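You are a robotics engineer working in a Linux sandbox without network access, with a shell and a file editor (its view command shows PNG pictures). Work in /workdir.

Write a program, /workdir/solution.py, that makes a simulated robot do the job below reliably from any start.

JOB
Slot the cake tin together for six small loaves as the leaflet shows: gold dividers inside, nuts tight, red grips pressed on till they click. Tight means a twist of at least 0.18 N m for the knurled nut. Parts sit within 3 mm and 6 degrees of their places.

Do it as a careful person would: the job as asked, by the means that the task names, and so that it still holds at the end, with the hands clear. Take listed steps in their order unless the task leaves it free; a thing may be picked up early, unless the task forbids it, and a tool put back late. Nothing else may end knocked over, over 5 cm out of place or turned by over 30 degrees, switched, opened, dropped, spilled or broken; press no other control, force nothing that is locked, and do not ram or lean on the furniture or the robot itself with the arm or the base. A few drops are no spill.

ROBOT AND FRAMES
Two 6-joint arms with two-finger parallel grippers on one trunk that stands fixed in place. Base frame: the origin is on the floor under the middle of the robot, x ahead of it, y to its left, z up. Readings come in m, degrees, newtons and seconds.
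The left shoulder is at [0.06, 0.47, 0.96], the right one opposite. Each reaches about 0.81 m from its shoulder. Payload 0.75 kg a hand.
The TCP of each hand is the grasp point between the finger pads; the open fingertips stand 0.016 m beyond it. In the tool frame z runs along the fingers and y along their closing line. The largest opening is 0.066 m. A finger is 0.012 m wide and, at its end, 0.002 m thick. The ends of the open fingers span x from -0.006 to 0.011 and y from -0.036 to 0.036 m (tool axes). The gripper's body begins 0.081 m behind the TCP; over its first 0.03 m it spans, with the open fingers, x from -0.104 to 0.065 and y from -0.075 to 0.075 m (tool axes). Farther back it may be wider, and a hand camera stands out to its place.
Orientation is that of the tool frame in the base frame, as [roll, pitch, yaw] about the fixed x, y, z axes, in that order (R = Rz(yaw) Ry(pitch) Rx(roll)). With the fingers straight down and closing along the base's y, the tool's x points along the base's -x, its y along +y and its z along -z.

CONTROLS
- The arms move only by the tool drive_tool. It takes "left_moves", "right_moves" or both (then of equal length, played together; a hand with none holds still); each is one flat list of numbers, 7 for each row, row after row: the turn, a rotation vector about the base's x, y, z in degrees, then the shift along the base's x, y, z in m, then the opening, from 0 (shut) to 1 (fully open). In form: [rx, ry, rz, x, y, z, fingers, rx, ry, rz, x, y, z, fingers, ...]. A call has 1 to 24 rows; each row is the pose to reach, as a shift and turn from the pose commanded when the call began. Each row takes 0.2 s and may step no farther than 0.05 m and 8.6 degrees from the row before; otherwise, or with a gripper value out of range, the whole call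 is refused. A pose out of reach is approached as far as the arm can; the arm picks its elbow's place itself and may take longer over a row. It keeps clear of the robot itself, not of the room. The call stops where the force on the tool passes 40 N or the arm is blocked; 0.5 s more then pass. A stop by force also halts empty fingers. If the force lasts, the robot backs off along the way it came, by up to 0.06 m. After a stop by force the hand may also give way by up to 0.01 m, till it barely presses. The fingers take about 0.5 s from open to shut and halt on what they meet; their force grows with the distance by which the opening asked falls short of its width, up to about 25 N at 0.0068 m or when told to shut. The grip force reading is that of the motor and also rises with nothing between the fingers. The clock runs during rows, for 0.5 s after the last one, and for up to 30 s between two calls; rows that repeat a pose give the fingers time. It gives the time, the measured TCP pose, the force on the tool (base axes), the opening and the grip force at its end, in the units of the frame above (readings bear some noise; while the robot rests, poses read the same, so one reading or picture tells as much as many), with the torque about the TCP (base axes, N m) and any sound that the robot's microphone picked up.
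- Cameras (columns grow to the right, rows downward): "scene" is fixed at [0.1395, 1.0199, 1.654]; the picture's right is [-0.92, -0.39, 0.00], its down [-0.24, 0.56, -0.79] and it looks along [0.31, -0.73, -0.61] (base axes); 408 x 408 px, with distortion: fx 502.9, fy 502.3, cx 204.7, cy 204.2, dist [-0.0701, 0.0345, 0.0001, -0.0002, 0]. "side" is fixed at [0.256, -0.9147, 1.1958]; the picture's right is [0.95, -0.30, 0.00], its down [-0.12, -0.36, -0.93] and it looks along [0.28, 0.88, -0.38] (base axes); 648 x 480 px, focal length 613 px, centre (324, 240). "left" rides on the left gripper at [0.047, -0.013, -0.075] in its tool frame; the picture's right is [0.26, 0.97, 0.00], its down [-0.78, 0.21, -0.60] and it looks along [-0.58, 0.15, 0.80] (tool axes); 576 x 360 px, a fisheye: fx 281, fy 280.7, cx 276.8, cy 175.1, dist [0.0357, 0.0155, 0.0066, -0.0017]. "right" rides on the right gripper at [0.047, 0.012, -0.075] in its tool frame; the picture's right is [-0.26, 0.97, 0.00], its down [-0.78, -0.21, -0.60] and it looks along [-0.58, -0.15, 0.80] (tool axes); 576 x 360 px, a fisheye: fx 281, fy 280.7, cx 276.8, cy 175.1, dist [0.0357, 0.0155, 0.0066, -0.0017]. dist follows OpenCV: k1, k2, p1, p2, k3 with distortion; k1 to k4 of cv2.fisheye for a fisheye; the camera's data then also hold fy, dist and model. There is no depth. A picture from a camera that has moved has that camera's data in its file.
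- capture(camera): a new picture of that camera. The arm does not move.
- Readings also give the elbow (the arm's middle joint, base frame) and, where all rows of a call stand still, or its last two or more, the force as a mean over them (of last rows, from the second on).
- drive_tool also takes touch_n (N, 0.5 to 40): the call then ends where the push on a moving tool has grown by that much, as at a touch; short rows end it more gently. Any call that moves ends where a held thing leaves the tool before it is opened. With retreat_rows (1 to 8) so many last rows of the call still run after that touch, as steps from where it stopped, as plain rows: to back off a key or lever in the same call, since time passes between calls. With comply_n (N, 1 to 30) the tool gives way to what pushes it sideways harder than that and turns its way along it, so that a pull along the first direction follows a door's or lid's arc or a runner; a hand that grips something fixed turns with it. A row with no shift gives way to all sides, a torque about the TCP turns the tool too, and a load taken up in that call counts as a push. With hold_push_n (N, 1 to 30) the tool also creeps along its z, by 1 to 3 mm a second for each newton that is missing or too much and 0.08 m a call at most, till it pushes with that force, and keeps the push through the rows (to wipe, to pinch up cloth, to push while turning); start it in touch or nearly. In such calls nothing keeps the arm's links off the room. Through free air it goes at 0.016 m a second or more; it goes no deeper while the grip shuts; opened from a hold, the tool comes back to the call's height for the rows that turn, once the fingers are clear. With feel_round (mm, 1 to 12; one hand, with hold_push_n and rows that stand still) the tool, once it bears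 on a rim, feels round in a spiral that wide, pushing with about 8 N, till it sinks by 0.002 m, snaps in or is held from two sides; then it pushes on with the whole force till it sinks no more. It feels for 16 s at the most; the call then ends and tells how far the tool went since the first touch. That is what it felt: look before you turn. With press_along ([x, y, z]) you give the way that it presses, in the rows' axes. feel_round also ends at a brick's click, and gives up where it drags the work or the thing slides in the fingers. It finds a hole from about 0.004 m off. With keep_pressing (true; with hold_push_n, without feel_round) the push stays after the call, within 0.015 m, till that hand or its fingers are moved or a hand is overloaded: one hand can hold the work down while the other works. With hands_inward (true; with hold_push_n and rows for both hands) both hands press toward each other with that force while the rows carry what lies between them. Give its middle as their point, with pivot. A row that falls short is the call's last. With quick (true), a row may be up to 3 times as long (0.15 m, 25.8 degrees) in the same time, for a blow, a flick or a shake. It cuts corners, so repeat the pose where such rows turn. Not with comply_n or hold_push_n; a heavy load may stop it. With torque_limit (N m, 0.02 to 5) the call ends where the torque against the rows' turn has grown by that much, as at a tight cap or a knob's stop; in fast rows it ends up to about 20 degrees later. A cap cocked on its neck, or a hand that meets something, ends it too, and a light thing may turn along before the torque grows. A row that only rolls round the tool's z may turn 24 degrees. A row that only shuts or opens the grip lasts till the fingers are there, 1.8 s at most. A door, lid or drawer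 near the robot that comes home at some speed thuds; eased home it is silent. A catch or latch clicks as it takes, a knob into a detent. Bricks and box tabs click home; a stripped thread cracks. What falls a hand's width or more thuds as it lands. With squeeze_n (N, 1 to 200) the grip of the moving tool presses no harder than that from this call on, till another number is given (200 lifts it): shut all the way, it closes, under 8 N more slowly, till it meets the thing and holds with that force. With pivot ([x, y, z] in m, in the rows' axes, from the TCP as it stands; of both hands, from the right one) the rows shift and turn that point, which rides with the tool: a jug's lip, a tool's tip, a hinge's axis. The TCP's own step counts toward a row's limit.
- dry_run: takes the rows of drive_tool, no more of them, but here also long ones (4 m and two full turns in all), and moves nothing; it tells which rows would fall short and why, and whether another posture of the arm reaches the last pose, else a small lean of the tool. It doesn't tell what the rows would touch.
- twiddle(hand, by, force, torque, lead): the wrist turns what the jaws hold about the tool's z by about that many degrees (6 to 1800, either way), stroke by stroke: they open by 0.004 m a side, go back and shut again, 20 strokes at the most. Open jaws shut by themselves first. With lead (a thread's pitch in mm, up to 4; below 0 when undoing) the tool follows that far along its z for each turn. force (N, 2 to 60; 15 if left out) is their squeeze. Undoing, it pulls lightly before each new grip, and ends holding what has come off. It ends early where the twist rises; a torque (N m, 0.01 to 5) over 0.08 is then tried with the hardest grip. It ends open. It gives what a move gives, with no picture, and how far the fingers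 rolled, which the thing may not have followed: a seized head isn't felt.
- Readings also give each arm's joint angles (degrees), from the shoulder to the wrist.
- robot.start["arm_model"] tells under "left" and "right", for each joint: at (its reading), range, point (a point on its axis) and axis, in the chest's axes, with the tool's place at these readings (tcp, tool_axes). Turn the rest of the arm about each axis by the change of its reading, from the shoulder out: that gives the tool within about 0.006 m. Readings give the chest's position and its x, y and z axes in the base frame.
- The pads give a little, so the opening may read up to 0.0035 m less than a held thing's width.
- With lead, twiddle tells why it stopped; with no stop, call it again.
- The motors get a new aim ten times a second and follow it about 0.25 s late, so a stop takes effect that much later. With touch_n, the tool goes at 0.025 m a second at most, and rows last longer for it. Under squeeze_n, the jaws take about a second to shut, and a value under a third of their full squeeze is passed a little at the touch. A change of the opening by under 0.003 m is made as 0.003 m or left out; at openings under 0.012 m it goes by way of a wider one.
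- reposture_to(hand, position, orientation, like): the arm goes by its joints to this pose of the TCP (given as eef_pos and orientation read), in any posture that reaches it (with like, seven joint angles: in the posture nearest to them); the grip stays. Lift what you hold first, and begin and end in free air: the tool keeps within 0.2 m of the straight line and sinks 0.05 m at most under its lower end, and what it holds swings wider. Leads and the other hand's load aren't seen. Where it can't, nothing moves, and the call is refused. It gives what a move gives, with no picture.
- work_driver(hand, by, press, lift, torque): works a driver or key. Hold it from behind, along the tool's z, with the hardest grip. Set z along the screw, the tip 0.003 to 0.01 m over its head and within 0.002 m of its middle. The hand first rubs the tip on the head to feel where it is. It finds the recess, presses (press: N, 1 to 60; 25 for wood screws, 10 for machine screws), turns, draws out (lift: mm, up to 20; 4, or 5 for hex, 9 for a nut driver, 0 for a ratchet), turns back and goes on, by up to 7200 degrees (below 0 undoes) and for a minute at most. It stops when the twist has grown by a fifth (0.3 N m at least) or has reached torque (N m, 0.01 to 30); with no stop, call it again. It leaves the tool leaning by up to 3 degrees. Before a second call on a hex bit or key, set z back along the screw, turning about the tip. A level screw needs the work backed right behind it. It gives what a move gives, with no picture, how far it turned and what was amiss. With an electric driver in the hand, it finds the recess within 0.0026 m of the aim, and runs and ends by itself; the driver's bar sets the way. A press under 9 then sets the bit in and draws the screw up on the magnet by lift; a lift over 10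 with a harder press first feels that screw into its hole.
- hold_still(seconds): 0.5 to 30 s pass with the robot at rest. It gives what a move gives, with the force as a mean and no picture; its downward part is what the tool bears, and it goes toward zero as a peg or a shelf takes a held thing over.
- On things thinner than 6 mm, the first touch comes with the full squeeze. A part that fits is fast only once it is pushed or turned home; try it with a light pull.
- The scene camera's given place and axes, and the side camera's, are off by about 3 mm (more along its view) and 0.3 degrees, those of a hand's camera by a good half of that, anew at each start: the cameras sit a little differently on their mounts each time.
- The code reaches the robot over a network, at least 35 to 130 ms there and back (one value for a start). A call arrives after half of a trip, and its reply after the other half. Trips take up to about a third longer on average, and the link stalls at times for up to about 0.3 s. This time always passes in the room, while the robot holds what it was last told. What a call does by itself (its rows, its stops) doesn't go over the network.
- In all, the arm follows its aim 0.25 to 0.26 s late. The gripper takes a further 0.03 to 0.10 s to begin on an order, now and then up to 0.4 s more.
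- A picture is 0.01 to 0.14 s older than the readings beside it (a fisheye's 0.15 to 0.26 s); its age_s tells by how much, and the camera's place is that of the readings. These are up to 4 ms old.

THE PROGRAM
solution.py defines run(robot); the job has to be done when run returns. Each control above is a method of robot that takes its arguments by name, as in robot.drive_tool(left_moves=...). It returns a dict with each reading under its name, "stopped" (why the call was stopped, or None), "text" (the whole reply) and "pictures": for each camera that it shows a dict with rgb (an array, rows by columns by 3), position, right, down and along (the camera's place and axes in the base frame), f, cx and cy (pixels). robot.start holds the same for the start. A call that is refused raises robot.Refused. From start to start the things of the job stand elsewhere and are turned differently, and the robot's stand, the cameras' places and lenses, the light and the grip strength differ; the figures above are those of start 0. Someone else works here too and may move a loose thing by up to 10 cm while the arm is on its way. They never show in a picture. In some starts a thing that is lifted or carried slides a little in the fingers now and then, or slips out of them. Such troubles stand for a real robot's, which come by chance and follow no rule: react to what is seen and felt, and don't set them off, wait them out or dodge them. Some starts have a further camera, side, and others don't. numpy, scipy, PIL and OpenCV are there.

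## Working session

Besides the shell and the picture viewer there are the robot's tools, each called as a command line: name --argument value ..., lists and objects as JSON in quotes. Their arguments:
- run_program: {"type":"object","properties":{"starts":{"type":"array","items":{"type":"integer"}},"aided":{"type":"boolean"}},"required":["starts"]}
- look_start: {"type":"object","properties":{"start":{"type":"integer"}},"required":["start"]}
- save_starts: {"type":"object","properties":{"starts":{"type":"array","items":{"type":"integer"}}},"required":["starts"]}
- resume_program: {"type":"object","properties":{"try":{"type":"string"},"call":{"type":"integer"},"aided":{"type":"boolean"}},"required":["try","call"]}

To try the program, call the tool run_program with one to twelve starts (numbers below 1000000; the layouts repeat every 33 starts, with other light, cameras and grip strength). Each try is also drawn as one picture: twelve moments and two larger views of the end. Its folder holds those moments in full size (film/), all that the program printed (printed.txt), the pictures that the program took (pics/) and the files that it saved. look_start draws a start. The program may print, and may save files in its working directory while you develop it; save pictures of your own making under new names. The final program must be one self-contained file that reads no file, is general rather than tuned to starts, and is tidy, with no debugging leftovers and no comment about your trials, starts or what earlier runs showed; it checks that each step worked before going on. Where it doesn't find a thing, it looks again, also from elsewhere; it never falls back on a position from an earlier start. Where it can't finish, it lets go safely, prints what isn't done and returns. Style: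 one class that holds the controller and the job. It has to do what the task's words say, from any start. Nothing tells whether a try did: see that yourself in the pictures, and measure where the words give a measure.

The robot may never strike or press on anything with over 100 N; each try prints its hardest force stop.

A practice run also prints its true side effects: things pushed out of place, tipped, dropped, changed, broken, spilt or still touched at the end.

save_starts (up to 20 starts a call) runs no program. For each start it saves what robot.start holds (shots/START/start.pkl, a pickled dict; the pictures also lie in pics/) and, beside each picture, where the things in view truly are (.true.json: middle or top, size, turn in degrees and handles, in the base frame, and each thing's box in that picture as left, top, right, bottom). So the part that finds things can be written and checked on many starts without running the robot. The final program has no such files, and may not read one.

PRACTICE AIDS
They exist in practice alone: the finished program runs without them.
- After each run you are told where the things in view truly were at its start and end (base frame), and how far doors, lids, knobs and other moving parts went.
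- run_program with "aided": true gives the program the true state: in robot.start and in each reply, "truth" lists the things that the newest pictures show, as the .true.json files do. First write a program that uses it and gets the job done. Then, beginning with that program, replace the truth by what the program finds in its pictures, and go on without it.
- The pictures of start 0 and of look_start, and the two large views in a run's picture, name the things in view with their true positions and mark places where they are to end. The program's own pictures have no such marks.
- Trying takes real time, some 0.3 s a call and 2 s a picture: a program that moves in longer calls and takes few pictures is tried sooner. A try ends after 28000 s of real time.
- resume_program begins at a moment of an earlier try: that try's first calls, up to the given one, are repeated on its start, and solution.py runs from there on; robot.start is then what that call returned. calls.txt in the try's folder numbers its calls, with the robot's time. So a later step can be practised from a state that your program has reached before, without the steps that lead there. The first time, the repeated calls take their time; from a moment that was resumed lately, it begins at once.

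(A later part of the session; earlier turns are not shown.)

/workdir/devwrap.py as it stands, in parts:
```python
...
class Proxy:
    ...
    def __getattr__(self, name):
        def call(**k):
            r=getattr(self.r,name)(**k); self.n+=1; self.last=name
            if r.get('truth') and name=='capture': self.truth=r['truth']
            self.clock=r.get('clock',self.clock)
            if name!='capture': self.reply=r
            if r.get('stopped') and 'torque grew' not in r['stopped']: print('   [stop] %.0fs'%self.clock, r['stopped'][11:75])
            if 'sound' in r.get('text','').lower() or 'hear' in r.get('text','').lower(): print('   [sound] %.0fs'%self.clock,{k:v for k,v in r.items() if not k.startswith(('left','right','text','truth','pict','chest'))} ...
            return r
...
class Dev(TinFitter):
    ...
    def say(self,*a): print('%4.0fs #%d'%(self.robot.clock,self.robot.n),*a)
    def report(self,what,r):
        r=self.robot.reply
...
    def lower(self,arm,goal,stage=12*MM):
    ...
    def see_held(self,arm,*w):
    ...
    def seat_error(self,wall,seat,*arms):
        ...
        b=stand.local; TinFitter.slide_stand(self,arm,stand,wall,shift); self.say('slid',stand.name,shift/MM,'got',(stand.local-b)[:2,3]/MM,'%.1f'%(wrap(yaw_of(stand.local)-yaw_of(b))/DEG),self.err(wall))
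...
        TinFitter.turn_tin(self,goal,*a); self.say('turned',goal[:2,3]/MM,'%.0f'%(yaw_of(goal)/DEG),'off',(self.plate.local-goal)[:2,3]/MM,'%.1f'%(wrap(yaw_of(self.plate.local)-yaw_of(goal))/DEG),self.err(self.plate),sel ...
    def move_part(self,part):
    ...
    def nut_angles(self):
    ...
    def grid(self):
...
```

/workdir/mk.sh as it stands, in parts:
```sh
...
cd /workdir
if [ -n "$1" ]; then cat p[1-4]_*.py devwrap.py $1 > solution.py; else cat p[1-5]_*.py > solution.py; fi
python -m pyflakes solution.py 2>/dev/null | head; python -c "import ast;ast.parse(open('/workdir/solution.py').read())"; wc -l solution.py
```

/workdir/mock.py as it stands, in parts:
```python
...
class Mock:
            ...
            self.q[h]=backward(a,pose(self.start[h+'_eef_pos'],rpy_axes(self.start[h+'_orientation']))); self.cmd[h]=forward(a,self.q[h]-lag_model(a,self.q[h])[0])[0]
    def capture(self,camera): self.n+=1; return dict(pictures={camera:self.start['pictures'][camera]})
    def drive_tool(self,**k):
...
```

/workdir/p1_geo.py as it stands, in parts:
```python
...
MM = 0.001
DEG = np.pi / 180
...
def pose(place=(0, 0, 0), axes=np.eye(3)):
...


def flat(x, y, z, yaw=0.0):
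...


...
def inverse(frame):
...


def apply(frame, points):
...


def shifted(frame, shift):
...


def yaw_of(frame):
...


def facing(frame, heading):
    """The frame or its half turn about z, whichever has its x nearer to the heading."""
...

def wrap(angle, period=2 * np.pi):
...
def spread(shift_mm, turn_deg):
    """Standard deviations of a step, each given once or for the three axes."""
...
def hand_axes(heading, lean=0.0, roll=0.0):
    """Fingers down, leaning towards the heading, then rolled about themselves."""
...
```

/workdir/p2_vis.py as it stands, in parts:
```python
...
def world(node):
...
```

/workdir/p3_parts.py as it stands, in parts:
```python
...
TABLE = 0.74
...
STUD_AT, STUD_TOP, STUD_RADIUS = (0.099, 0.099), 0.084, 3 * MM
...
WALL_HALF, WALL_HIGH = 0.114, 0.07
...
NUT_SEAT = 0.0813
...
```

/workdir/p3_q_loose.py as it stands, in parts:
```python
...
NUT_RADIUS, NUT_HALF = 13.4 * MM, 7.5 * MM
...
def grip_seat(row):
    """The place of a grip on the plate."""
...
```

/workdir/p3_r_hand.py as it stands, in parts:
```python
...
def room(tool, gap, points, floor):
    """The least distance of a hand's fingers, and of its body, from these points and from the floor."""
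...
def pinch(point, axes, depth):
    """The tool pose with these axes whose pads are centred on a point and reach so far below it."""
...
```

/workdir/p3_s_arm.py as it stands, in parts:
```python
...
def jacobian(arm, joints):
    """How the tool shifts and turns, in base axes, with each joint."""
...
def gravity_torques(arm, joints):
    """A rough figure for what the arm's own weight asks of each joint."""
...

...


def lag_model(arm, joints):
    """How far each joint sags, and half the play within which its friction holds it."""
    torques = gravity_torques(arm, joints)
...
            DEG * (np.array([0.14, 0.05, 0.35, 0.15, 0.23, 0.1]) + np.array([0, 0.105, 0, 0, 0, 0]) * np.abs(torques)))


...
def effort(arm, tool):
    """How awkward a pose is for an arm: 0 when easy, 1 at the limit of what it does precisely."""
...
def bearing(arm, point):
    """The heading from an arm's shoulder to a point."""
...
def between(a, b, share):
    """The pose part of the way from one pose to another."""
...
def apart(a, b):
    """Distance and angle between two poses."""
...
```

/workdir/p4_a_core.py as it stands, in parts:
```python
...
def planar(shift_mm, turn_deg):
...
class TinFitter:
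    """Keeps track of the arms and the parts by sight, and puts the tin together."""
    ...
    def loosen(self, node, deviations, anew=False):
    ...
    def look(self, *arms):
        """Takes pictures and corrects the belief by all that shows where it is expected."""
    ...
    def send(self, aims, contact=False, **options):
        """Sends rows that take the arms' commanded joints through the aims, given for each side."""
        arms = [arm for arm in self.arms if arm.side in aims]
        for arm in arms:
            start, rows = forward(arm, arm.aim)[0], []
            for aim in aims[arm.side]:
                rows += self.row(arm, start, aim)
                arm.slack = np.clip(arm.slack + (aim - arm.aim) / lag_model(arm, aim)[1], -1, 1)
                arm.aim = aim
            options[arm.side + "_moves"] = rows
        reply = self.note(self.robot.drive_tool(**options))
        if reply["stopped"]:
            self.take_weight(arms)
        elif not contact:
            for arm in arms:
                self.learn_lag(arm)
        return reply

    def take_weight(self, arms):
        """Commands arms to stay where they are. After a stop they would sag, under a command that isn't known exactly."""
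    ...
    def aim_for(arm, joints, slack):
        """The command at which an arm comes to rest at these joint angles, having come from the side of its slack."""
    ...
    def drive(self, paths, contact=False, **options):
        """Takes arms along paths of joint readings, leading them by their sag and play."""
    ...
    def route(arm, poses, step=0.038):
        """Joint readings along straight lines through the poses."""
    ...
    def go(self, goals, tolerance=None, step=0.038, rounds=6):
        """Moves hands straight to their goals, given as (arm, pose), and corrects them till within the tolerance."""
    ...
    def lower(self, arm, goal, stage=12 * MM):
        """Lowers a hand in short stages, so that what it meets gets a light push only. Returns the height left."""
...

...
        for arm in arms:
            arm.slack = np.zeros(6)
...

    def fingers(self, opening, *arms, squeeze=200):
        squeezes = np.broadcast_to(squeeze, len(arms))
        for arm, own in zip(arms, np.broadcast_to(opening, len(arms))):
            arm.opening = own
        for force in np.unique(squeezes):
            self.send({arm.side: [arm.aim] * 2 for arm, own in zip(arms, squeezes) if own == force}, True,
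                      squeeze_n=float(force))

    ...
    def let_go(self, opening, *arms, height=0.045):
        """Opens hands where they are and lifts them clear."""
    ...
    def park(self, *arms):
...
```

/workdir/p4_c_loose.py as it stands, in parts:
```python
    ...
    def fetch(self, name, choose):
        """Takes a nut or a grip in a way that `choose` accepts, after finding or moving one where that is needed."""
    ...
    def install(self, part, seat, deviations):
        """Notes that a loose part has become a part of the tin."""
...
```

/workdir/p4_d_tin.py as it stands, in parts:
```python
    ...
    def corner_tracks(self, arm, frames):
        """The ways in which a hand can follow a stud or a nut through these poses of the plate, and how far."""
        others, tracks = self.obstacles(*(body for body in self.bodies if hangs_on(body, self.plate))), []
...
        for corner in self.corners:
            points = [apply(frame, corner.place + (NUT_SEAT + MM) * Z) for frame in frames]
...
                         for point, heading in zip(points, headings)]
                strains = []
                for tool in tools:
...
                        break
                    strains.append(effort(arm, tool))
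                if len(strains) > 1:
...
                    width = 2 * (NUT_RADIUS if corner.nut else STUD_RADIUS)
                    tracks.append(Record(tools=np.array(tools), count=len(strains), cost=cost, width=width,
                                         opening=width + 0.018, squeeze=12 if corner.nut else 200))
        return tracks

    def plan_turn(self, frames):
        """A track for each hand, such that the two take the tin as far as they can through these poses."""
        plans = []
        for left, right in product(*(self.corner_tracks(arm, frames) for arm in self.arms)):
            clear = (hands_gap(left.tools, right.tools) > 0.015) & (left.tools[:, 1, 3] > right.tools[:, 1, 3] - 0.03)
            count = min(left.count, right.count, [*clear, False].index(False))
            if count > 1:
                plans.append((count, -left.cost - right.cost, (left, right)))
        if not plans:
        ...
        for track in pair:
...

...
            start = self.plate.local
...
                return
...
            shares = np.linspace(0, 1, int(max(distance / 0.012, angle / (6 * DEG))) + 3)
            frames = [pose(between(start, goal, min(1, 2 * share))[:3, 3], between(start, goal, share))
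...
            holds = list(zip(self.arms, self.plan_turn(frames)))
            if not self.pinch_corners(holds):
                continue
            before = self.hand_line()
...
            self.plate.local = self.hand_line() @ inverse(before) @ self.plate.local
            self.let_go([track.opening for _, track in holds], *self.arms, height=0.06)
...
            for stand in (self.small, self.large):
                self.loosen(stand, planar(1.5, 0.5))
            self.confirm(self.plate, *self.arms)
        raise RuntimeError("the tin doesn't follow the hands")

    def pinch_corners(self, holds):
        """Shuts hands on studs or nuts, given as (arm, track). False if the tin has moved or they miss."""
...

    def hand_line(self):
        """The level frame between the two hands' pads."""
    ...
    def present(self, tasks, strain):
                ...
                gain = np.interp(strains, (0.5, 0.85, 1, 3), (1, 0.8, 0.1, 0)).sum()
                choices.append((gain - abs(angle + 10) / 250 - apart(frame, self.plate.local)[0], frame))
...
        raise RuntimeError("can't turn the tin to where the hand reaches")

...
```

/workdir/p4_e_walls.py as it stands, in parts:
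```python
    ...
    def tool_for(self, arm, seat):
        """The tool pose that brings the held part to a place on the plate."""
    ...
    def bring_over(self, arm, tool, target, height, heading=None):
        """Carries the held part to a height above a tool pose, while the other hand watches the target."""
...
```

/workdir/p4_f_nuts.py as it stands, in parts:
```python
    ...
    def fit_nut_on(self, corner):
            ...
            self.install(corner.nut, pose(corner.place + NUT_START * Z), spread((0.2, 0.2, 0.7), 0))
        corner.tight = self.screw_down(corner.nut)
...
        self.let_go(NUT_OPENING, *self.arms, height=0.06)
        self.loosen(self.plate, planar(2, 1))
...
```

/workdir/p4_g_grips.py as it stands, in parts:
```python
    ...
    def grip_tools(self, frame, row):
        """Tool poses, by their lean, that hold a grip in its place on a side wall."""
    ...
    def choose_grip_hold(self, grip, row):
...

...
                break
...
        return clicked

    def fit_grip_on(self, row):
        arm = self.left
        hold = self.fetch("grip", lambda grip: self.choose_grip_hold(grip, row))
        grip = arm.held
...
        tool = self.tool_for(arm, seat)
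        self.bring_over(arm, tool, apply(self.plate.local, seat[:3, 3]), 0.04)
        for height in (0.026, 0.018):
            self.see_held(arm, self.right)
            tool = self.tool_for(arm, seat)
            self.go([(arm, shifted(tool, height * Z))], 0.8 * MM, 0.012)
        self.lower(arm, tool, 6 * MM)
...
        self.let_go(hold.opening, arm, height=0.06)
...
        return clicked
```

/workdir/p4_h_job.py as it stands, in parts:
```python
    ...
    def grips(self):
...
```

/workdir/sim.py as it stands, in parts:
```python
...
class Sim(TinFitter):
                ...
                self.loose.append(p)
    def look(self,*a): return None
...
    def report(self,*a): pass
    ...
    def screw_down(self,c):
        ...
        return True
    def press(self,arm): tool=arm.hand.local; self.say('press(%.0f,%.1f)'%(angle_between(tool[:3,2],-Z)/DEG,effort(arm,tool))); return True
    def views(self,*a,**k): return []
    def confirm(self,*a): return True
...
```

```bash
cd /workdir && python - <<'EOF'
s=open('p4_d_tin.py').read()
a=s.index('        floor = TABLE + WALL_HIGH'); b=s.index('    def plan_turn')
s=s[:a]+'''        walled = any(wall.parent is self.plate for wall in self.small.walls)
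        turns = np.array([wrap(yaw_of(frame) - yaw_of(frames[0])) for frame in frames])
        # On a nut the hand turns with the tin, which trails, but keeps clockwise of it: that can only tighten the nut.
        turns -= np.clip(0.7 * turns, 0, 11 * DEG)
        for corner in self.corners:
            points = [apply(frame, corner.place + (NUT_SEAT + MM) * Z) for frame in frames]
            headings = bearing(arm, points[0]) + turns if corner.nut else [bearing(arm, point) for point in points]
            shallow = walled and corner.nut is None
            for lean, swing in product(range(0, 31 if shallow else 51, 10), range(-100, 61, 20) if corner.nut else (-25, 0, 25)):
                tools = [pinch(point, hand_axes(heading + swing * DEG, lean * DEG), (5.5 if walled else 12) * MM)
                         for point, heading in zip(points, headings)]
                strains = []
                for tool in tools:
                    if effort(arm, tool) > 1 or min(room(tool, 0.04, others, TABLE + WALL_HIGH * walled)) < 5 * MM:
                        break
                    strains.append(effort(arm, tool))
                if len(strains) > 1:
                    cost = max(strains) ** 2 + lean / (25 if shallow else 50) + abs(swing) / 100 + bool(corner.nut)
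                    width = 2 * (NUT_RADIUS if corner.nut else STUD_RADIUS)
                    tracks.append(Record(tools=np.array(tools), count=len(strains), cost=cost, width=width,
                                         opening=width + 0.018, squeeze=12 if corner.nut else 200))
        return tracks

'''+s[b:]
a=s.index('    def turn_tin'); b=s.index('    def pinch_corners')
s=s[:a]+'''    def turn_tin(self, goal, done=lambda: False):
        """Slides the tin towards a pose with both hands, each pinching a stud or a nut."""
        for _ in range(8):
            start = self.plate.local
            distance, angle = apart(start, goal)
            if distance < 8 * MM and angle < 5 * DEG or done():
                return
            trail = 5 * DEG * np.sign(wrap(yaw_of(goal) - yaw_of(start))) * any(corner.nut for corner in self.corners)
            shares = np.linspace(0, 1, int(max(distance / 0.012, angle / (6 * DEG))) + 3)
            frames = [pose(between(start, goal, min(1, 2 * share))[:3, 3], between(start, goal, share))
                      @ flat(0, 0, 0, share * trail) for share in shares]
            holds = list(zip(self.arms, self.plan_turn(frames)))
            if not self.pinch_corners(holds):
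                continue
            before = self.hand_line()
            reply = self.drive({arm.side: self.route(arm, [self.plate.local @ inverse(start) @ tool
                                                           for tool in track.tools[1:]], 0.016) for arm, track in holds}, True)
            self.relax(*self.arms)
            self.plate.local = self.hand_line() @ inverse(before) @ self.plate.local
            self.let_go([track.opening for _, track in holds], *self.arms, height=0.06)
            self.loosen(self.plate, planar(9, 4) if reply["stopped"] else planar(3, 1.5))
            for stand in (self.small, self.large):
                self.loosen(stand, planar(1.5, 0.5))
            self.confirm(self.plate, *self.arms)
        raise RuntimeError("the tin doesn't follow the hands")

'''+s[b:]
s=s.replace('''            self.turn_tin(max(choices, key=lambda choice: choice[0])[1])
''','''            self.turn_tin(max(choices, key=lambda choice: choice[0])[1],
                          lambda: min(strain(self.plate.local, task) for task in tasks) < 0.6)
''')
s=s.replace("gain - abs(angle) / 250 - apart","gain - abs(angle + 10) / 250 - apart")
open('p4_d_tin.py','w').write(s)
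s=open('p4_a_core.py').read()
s=s.replace('''    def fingers(self, opening''','''    def relax(self, *arms):
        """Takes the load off hands that have been pushing."""
        self.drive({arm.side: [arm.joints] for arm in arms}, True, slack=0)

    def fingers(self, opening''')
s=s.replace('''        self.drive({arm.side: [arm.joints] for arm in arms}, True, slack=0)
''','''        for arm in arms:
            arm.slack = np.zeros(6)
        self.drive({arm.side: [arm.joints] for arm in arms}, True)
''')
open('p4_a_core.py','w').write(s)
s=open('p4_f_nuts.py').read()
s=s.replace('''        corner.tight = self.screw_down(corner.nut)
''','''        corner.tight = self.screw_down(corner.nut)
        self.relax(*self.arms)
''')
open('p4_f_nuts.py','w').write(s)
s=open('p3_s_arm.py').read()
s=s.replace('''def lag_model(arm, joints):
    """How far each joint sags, and half the play within which its friction holds it."""
    torques = gravity_torques(arm, joints)
    return (DEG * np.array([0, 0.12, 0.2, 0.5, 0.3, 0]) * torques,''','''SOFTNESS = DEG * np.array([0.15, 0.12, 0.2, 0.5, 0.3, 6])


def lag_model(arm, joints):
    """How far each joint sags, and half the play within which its friction holds it."""
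    torques = gravity_torques(arm, joints)
    return (SOFTNESS * (1, 1, 1, 1, 1, 0) * torques,''')
open('p3_s_arm.py','w').write(s)
s=open('p4_g_grips.py').read()
a=s.index('    def press')
s=s[:a]+'''    def press(self, arm):
        """Pushes straight down, harder and harder, till there is a click or the push is as firm as it may be."""
        clicked = False
        for force in range(4, 61, 4):
            lead = SOFTNESS * (-force * jacobian(arm, arm.joints)[2])
            aim = self.aim_for(arm, arm.joints, np.clip(lead / (0.2 * DEG), -1, 1)) + lead
            reply = self.send({arm.side: [aim] * 2}, True)
            self.report("press %d" % force, reply)
            clicked = "click" in reply["text"].lower()
            if clicked or reply["stopped"] or reply[arm.side + "_ft_force"][2] > 34:
                break
        self.relax(arm)
        return clicked

    def fit_grip_on(self, row):
        arm = self.left
        hold = self.fetch("grip", lambda grip: self.choose_grip_hold(grip, row))
        grip = arm.held
        heading = yaw_of(self.grip_tools(self.plate.local, row)[0] @ inverse(arm.hand.local) @ world(grip))
        seat = inverse(self.plate.local) @ facing(self.plate.local @ grip_seat(row), heading)
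        tool = self.tool_for(arm, seat)
        self.bring_over(arm, tool, apply(self.plate.local, seat[:3, 3]), 0.04)
        for height in (0.026, 0.018):
            self.see_held(arm, self.right)
            tool = self.tool_for(arm, seat)
            self.go([(arm, shifted(tool, height * Z))], 0.8 * MM, 0.012)
        self.lower(arm, tool, 6 * MM)
        clicked = self.press(arm)
        self.install(grip, seat, spread((2, 0.5, 3), (2, 2, 1)))
        self.let_go(hold.opening, arm, height=0.06)
        self.seat_error(grip, seat, *self.arms)
        return clicked
'''
open('p4_g_grips.py','w').write(s)
s=open('devwrap.py').read()
s=s.replace("""    def turn_tin(self,goal):
        TinFitter.turn_tin(self,goal);""","""    def turn_tin(self,goal,*a):
        TinFitter.turn_tin(self,goal,*a);""")
s=s.replace("""a=self.left; self.say('  ',what,'tcp',a.hand.local[:3,3]/MM,'F',np.array(r['left_ft_force']),'M',100*np.array(r['left_wrist_torque']),'gap %.1f'%(a.gap/MM),r['left_grip_force'])""",
"""a=self.left; print('  ',what,a.hand.local[:3,3]/MM,np.round(r['left_ft_force']))""")
s=s.replace("print('   [sound] %.0fs'%self.clock,{k:v for k,v in r.items() if 'sound' in k or 'hear' in k})","print('   [sound] %.0fs'%self.clock,{k:v for k,v in r.items() if not k.startswith(('left','right','text','truth','pict','chest'))})")
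open('devwrap.py','w').write(s)
s=open('sim.py').read()
s=s.replace("def press(self,arm,tool): self.say(","def press(self,arm): tool=arm.hand.local; self.say(")
s=s.replace("    def capture(self,camera)","    def capture(self,camera)")
s=s.replace("    def look(self,*a): return None","    def look(self,*a): return None\n    def take_weight(self,arms): pass")
open('sim.py','w').write(s)
EOF
cat > s5.py <<'EOF'
VERBOSE=True; KEEP=False
def script(j,index):
    j.grips(); j.park(*j.arms); print(j.nut_angles(), j.grid())
EOF
./mk.sh s5.py; (python sim.py prepare,long_walls,cross_walls,nuts,grips 0 13 & python sim.py prepare,long_walls,cross_walls,nuts,grips 22 8; wait) 2>&1 | sed 's/ r([^)]*)//g' | cut -c1-600
```

```text
2348 solution.py
0 cpu18 t858 n623 move_nut move_grip roll91 slide_l38 turn15/15 slide_s50 l(-14,24,0.9) l(-14,32,0.5) slide_s16 l(1,32,0.4) nut0.1 turn9/9 nut0.1 turn15/17n nut0.1 turn16/19n turn5/5n nut0.1 press(24,0.4) turn11/11nn move_grip roll6 press(32,0.2) {}
22 cpu21 t922 n682 move_nut slide_l21 turn17/17 slide_s60 l(-14,32,0.9) l(-14,40,0.6) slide_s26 l(-14,40,0.6) turn6/6 nut0.5 turn14/14 nut0.5 turn16/16 nut0.4 turn15/18nn turn4/4n nut0.5 turn5/5nn turn3/3nn turn3/3nn move_grip roll18 press(40,0.6) turn13/13nn move_grip roll90 move_grip roll18 press(40,0.3) {'body': '-1@grips/fit_grip_on/lower l[ 0.44 -0.05  0.82]'}
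13 cpu9 t472 n352 move_grip roll90 slide_l40 turn14/14 slide_s100 l(-14,40,1.0) l(-14,40,1.0) slide_s66 l(-44,40,1.1) turn7/7 nut0.8 turn12/17n turn7/7 turn4/4 turn4/4 turn4/4 FAIL nuts: can't turn the tin to where the hand reaches {}
8 cpu15 t826 n608 move_nut move_nut slide_l33 turn15/15 slide_s90 l(-14,24,0.9) l(-14,32,0.3) slide_s56 l(-14,24,0.9) nut0.0 turn11/11 nut0.0 turn16/16 nut0.0 turn18/18n nut0.0 press(24,0.3) turn9/9nn move_grip roll12 press(32,0.2) {}
```

resume_program --try "031_start0" --call 957 --aided true

```text
start 0: the program ran to its end; ended at 1738 s after 298 calls; force stops 1, the hardest at 41 N; side effects: none; picture: runs/034_start0/film.png
truly, at the start (base frame, m): tin floor plate middle [0.54, -0.076, 0.782], turned -91.0 degrees; side wall middle [0.565, 0.23, 0.783], turned -90.0 degrees; side wall middle [0.675, 0.23, 0.783], turned -90.0 degrees; middle divider middle [0.62, 0.23, 0.783], turned -90.0 degrees; end wall middle [0.532, -0.271, 0.783], turned -1.0 degrees; end wall middle [0.529, -0.391, 0.783], turned -1.0 degrees; cross divider middle [0.531, -0.331, 0.783], turned -1.0 degrees; cross divider middle [0.528, -0.451, 0.783], turned -1.0 degrees; knurled nut middle [0.488, 0.23, 0.755], turned 71.0 degrees; knurled nut middle [0.477, 0.395, 0.747], turned 113.0 degrees; knurled nut middle [0.425, 0.197, 0.755], turned -90.0 degrees; knurled nut middle [0.438, 0.09, 0.754], turned -119.0 degrees; tin grip middle [0.372, 0.348, 0.752], turned -99.0 degrees; tin grip middle [0.493, 0.175, 0.759], turned -90.0 degrees; small wall stand middle [0.545, 0.23, 0.754], turned -90.0 degrees
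truly, at the end (base frame, m): tin floor plate middle [0.398, -0.075, 0.782], turned 124.0 degrees; side wall middle [0.472, -0.024, 0.779], turned 124.0 degrees; side wall middle [0.322, -0.124, 0.779], turned 124.0 degrees; middle divider middle [0.397, -0.074, 0.779], turned 124.0 degrees; end wall middle [0.348, 0.001, 0.779], turned -146.0 degrees; end wall middle [0.447, -0.149, 0.779], turned -147.0 degrees; cross divider middle [0.381, -0.049, 0.779], turned -146.0 degrees; cross divider middle [0.414, -0.099, 0.779], turned -146.0 degrees; knurled nut middle [0.534, -0.102, 0.821], turned 25.0 degrees; knurled nut middle [0.425, 0.062, 0.821], turned 96.0 degrees; knurled nut middle [0.37, -0.212, 0.821], turned 165.0 degrees; knurled nut middle [0.261, -0.048, 0.821], turned 92.0 degrees; tin grip middle [0.434, 0.248, 0.756], turned -120.0 degrees; tin grip middle [0.322, -0.124, 0.812], turned -56.0 degrees; small wall stand middle [0.515, 0.233, 0.754], turned -90.0 degrees; large wall stand middle [0.53, -0.389, 0.754], turned -90.0 degrees
328@821', '41@821']
1510s #1057 move grip [372.2 430.1 748. ] [1.2 2.1 0. ] y0.4 t90
1530s #1069   lower left 0.2 [-1.1  1.9] Fz 2.4
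1534s #1073  moved True [(array([432.6, 249.9, 756.3]), '[0.6 0.9 0.3] y-0.4 t90')]
1534s #1073 move grip [432.6 249.9 756.3] [0.6 0.9 0.3] y-0.4 t90
1547s #1085   lower left 0.9 [-1.5  1.1] Fz 1.6
1551s #1089  moved True [(array([432.8, 250.2, 756.3]), '[0.8 1.2 0.3] y-0.3 t90')]
1551s #1089 move grip [432.8 250.2 756.3] [0.8 1.2 0.3] y-0.3 t90
1565s #1101   lower left 0.8 [0.8 0. ] Fz 1.7
1569s #1105  moved True [(array([436.5, 248.6, 756.3]), '[0.5 0.6 0.3] y-0.2 t90')]
1569s #1105 move grip [436.5 248.6 756.3] [0.5 0.6 0.3] y-0.2 t90
1585s #1119   lower left -0.5 [ 1. -1.] Fz 1.7
1589s #1123  moved True [(array([435.4, 248.5, 756.3]), '[0.4 0.5 0.3] y0.4 t90')]
1589s #1123 move grip [435.4 248.5 756.3] [0.4 0.5 0.3] y0.4 t90
1604s #1136   lower left -0.6 [ 0.3 -0.9] Fz 1.3
1607s #1140  moved True [(array([436.8, 247.5, 756.3]), '[0.8 1.5 0.3] y0.1 t90')]
1607s #1140 move grip [436.8 247.5 756.3] [0.8 1.5 0.3] y0.1 t90
1622s #1153   lower left 0.1 [0.4 0.5] Fz 2.6
1625s #1157  moved True [(array([436. , 249.9, 756.5]), '[1.  0.9 0.5] y-0.6 t90')]
1625s #1157 move grip [436.  249.9 756.5] [1.  0.9 0.5] y-0.6 t90
1641s #1170   lower left -2.3 [-1. -0.] Fz 1.1
1645s #1174  moved True [(array([434.3, 249.4, 756.3]), '[1.3 1.4 0.3] y-0.1 t90')]
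1645s #1174 move grip [434.3 249.4 756.3] [1.3 1.4 0.3] y-0.1 t90
1659s #1187   lower left -1.3 [0.  0.3] Fz 3.2
1664s #1191  moved True [(array([434.7, 250. , 756.3]), '[0.7 1.  0.3] y0.3 t90')]
1664s #1191 move grip [434.7 250.  756.3] [0.7 1.  0.3] y0.3 t90
1677s #1202   lower left -0.5 [ 0.2 -0.7] Fz 1.5
1681s #1206  moved True [(array([434.3, 249.4, 756.3]), '[1.3 1.4 0.3] y-0.5 t90')]
1681s #1206 move grip [434.3 249.4 756.3] [1.3 1.4 0.3] y-0.5 t90
1694s #1217   lower left 0.4 [ 1.9 -0.7] Fz 1.8
1698s #1221  moved True [(array([436.8, 248.4, 756.3]), '[0.8 1.4 0.3] y-0.4 t90')]
1698s #1221 move grip [436.8 248.4 756.3] [0.8 1.4 0.3] y-0.4 t90
1713s #1233   lower left 0.9 [0.3 0. ] Fz 1.7
1716s #1237  moved True [(array([435.8, 249.2, 756.3]), '[0.8 1.2 0.3] y0.1 t90')]
1716s #1237 move grip [435.8 249.2 756.3] [0.8 1.2 0.3] y0.1 t90
1732s #1251   lower left -0.5 [0.2 0.3] Fz 6.4
1738s #1255  moved True [(array([435.3, 249.4, 756.4]), '[1.3 1.4 0.4] y0.2 t90')]
CRASH RuntimeError("can't get hold of a grip") script:2348/grips:2248/fit_grip_on:2194/fetch:1694
end calls 1255 t 1737.5
```

```bash
cd /workdir && ls && wc -l p*.py && head -c 6000 runs/034_start0/printed.txt
```

```text
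an1.py
an2.py
an3.py
base0.py
bundle0.pkl
data.py
dev.py
devwrap.py
exp.py
exp_fric.py
faults
fit_finger.py
kin.py
lp.py
m1.py
m2.py
mk.sh
mock.py
mont.py
o1.txt
o2.txt
p1_geo.py
p2_vis.py
p2_w_sweep.py
p3_parts.py
p3_q_loose.py
p3_r_hand.py
p3_s_arm.py
p4_a_core.py
p4_b_survey.py
p4_c_loose.py
p4_d_tin.py
p4_e_walls.py
p4_f_nuts.py
p4_g_grips.py
p4_h_job.py
pics
plot.py
runs
rv.py
s1.py
s2.py
s3.py
s4.py
s5.py
shots
sim.py
solution.py
start0
t.py
t10.py
t11.py
t12.py
t2.py
t3.py
t4.py
t5.py
t6.py
t7.py
t8.py
t9.py
truthutil.py
v
x1.py
x2.py
x3.py
x4.py
x5.py
xc.py
   107 p1_geo.py
   380 p2_vis.py
    67 p2_w_sweep.py
   111 p3_parts.py
   171 p3_q_loose.py
    83 p3_r_hand.py
   147 p3_s_arm.py
   353 p4_a_core.py
   150 p4_b_survey.py
   131 p4_c_loose.py
   146 p4_d_tin.py
   151 p4_e_walls.py
   157 p4_f_nuts.py
    55 p4_g_grips.py
    40 p4_h_job.py
    22 plot.py
  2271 total
1411s #973  held [ 1.5  0.7 -0.5] y-0.0 t0 | plate [ 1.1  0.7 -0. ] y-0.5 t0 | pad [-0.8 -0.5  0.1 -0.3  1.2  0.3]
1417s #981  held [0.5 2.6 0.9] y-0.3 t2 | plate [ 1.1  0.7 -0. ] y-0.5 t0 | pad [-0.3 -0.7 -1.7 -0.4  3.6  0.1]
1428s #991   lower left 3.1 [1.7 0.7] Fz 8.2
   press 4 [358.6 -70.4 824.9] [ 1.  2. 10.]
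   press 8 [358.4 -69.9 824.7] [ 1. -1.  9.]
   press 12 [358.3 -69.9 824.8] [ 4. -4. 14.]
   press 16 [358.3 -69.7 824.7] [ 3. -4. 15.]
   press 20 [358.2 -69.4 824.3] [ 3. -4. 17.]
   [sound] 1434s {'stopped': None, 'clock': 1433.5, 'heard': 'snap'}
   press 24 [357.9 -69.4 823.6] [ 5. -8. 18.]
   press 28 [357.9 -69.3 823.5] [  5. -10.  22.]
   press 32 [357.8 -69.3 823.5] [ 6. -8. 24.]
   press 36 [357.8 -69.2 823.4] [  8. -12.  27.]
   press 40 [357.8 -69.1 823.3] [ 6. -9. 29.]
   press 44 [357.7 -69.1 823.3] [  7. -12.  34.]
   press 48 [355.7 -67.4 819.3] [  7. -13.  34.]
   press 52 [355.6 -66.1 816.6] [  9. -15.  33.]
   press 56 [355.3 -64.  812.4] [  8. -14.  32.]
   [stop] 1443s row 2 (left hand): the force on the tool passed its limit at 41 
   press 60 [354.2 -60.  807.4] [-1. -0. -1.]
1447s #1012  seat err 1.5 [ 1.1 -0.3 -0.1 -1.4 -0.3  0.5] true [ 1.4  0.2 -1. ] y-0.3 t0 | plate [ 1.2  0.4 -0. ] y0.2 t0
1510s #1057 turned [397.4 -75.9] -60 off [1.  1.7] 3.4 [ 0.4  0.8 -0. ] y-0.4 t0 ['261@821', '332@821', '328@821', '41@821']
1510s #1057 move grip [372.2 430.1 748. ] [1.2 2.1 0. ] y0.4 t90
1530s #1069   lower left 0.2 [-1.1  1.9] Fz 2.4
1534s #1073  moved True [(array([432.6, 249.9, 756.3]), '[0.6 0.9 0.3] y-0.4 t90')]
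1534s #1073 move grip [432.6 249.9 756.3] [0.6 0.9 0.3] y-0.4 t90
1547s #1085   lower left 0.9 [-1.5  1.1] Fz 1.6
1551s #1089  moved True [(array([432.8, 250.2, 756.3]), '[0.8 1.2 0.3] y-0.3 t90')]
1551s #1089 move grip [432.8 250.2 756.3] [0.8 1.2 0.3] y-0.3 t90
1565s #1101   lower left 0.8 [0.8 0. ] Fz 1.7
1569s #1105  moved True [(array([436.5, 248.6, 756.3]), '[0.5 0.6 0.3] y-0.2 t90')]
1569s #1105 move grip [436.5 248.6 756.3] [0.5 0.6 0.3] y-0.2 t90
1585s #1119   lower left -0.5 [ 1. -1.] Fz 1.7
1589s #1123  moved True [(array([435.4, 248.5, 756.3]), '[0.4 0.5 0.3] y0.4 t90')]
1589s #1123 move grip [435.4 248.5 756.3] [0.4 0.5 0.3] y0.4 t90
1604s #1136   lower left -0.6 [ 0.3 -0.9] Fz 1.3
1607s #1140  moved True [(array([436.8, 247.5, 756.3]), '[0.8 1.5 0.3] y0.1 t90')]
1607s #1140 move grip [436.8 247.5 756.3] [0.8 1.5 0.3] y0.1 t90
1622s #1153   lower left 0.1 [0.4 0.5] Fz 2.6
1625s #1157  moved True [(array([436. , 249.9, 756.5]), '[1.  0.9 0.5] y-0.6 t90')]
1625s #1157 move grip [436.  249.9 756.5] [1.  0.9 0.5] y-0.6 t90
1641s #1170   lower left -2.3 [-1. -0.] Fz 1.1
1645s #1174  moved True [(array([434.3, 249.4, 756.3]), '[1.3 1.4 0.3] y-0.1 t90')]
1645s #1174 move grip [434.3 249.4 756.3] [1.3 1.4 0.3] y-0.1 t90
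1659s #1187   lower left -1.3 [0.  0.3] Fz 3.2
1664s #1191  moved True [(array([434.7, 250. , 756.3]), '[0.7 1.  0.3] y0.3 t90')]
1664s #1191 move grip [434.7 250.  756.3] [0.7 1.  0.3] y0.3 t90
1677s #1202   lower left -0.5 [ 0.2 -0.7] Fz 1.5
1681s #1206  moved True [(array([434.3, 249.4, 756.3]), '[1.3 1.4 0.3] y-0.5 t90')]
1681s #1206 move grip [434.3 249.4 756.3] [1.3 1.4 0.3] y-0.5 t90
1694s #1217   lower left 0.4 [ 1.9 -0.7] Fz 1.8
1698s #1221  moved True [(array([436.8, 248.4, 756.3]), '[0.8 1.4 0.3] y-0.4 t90')]
1698s #1221 move grip [436.8 248.4 756.3] [0.8 1.4 0.3] y-0.4 t90
1713s #1233   lower left 0.9 [0.3 0. ] Fz 1.7
1716s #1237  moved True [(array([435.8, 249.2, 756.3]), '[0.8 1.2 0.3] y0.1 t90')]
1716s #1237 move grip [435.8 249.2 756.3] [0.8 1.2 0.3] y0.1 t90
1732s #1251   lower left -0.5 [0.2 0.3] Fz 6.4
1738s #1255  moved True [(array([435.3, 249.4, 756.4]), '[1.3 1.4 0.4] y0.2 t90')]
CRASH RuntimeError("can't get hold of a grip") script:2348/grips:2248/fit_grip_on:2194/fetch:1694
end calls 1255 t 1737.5
```

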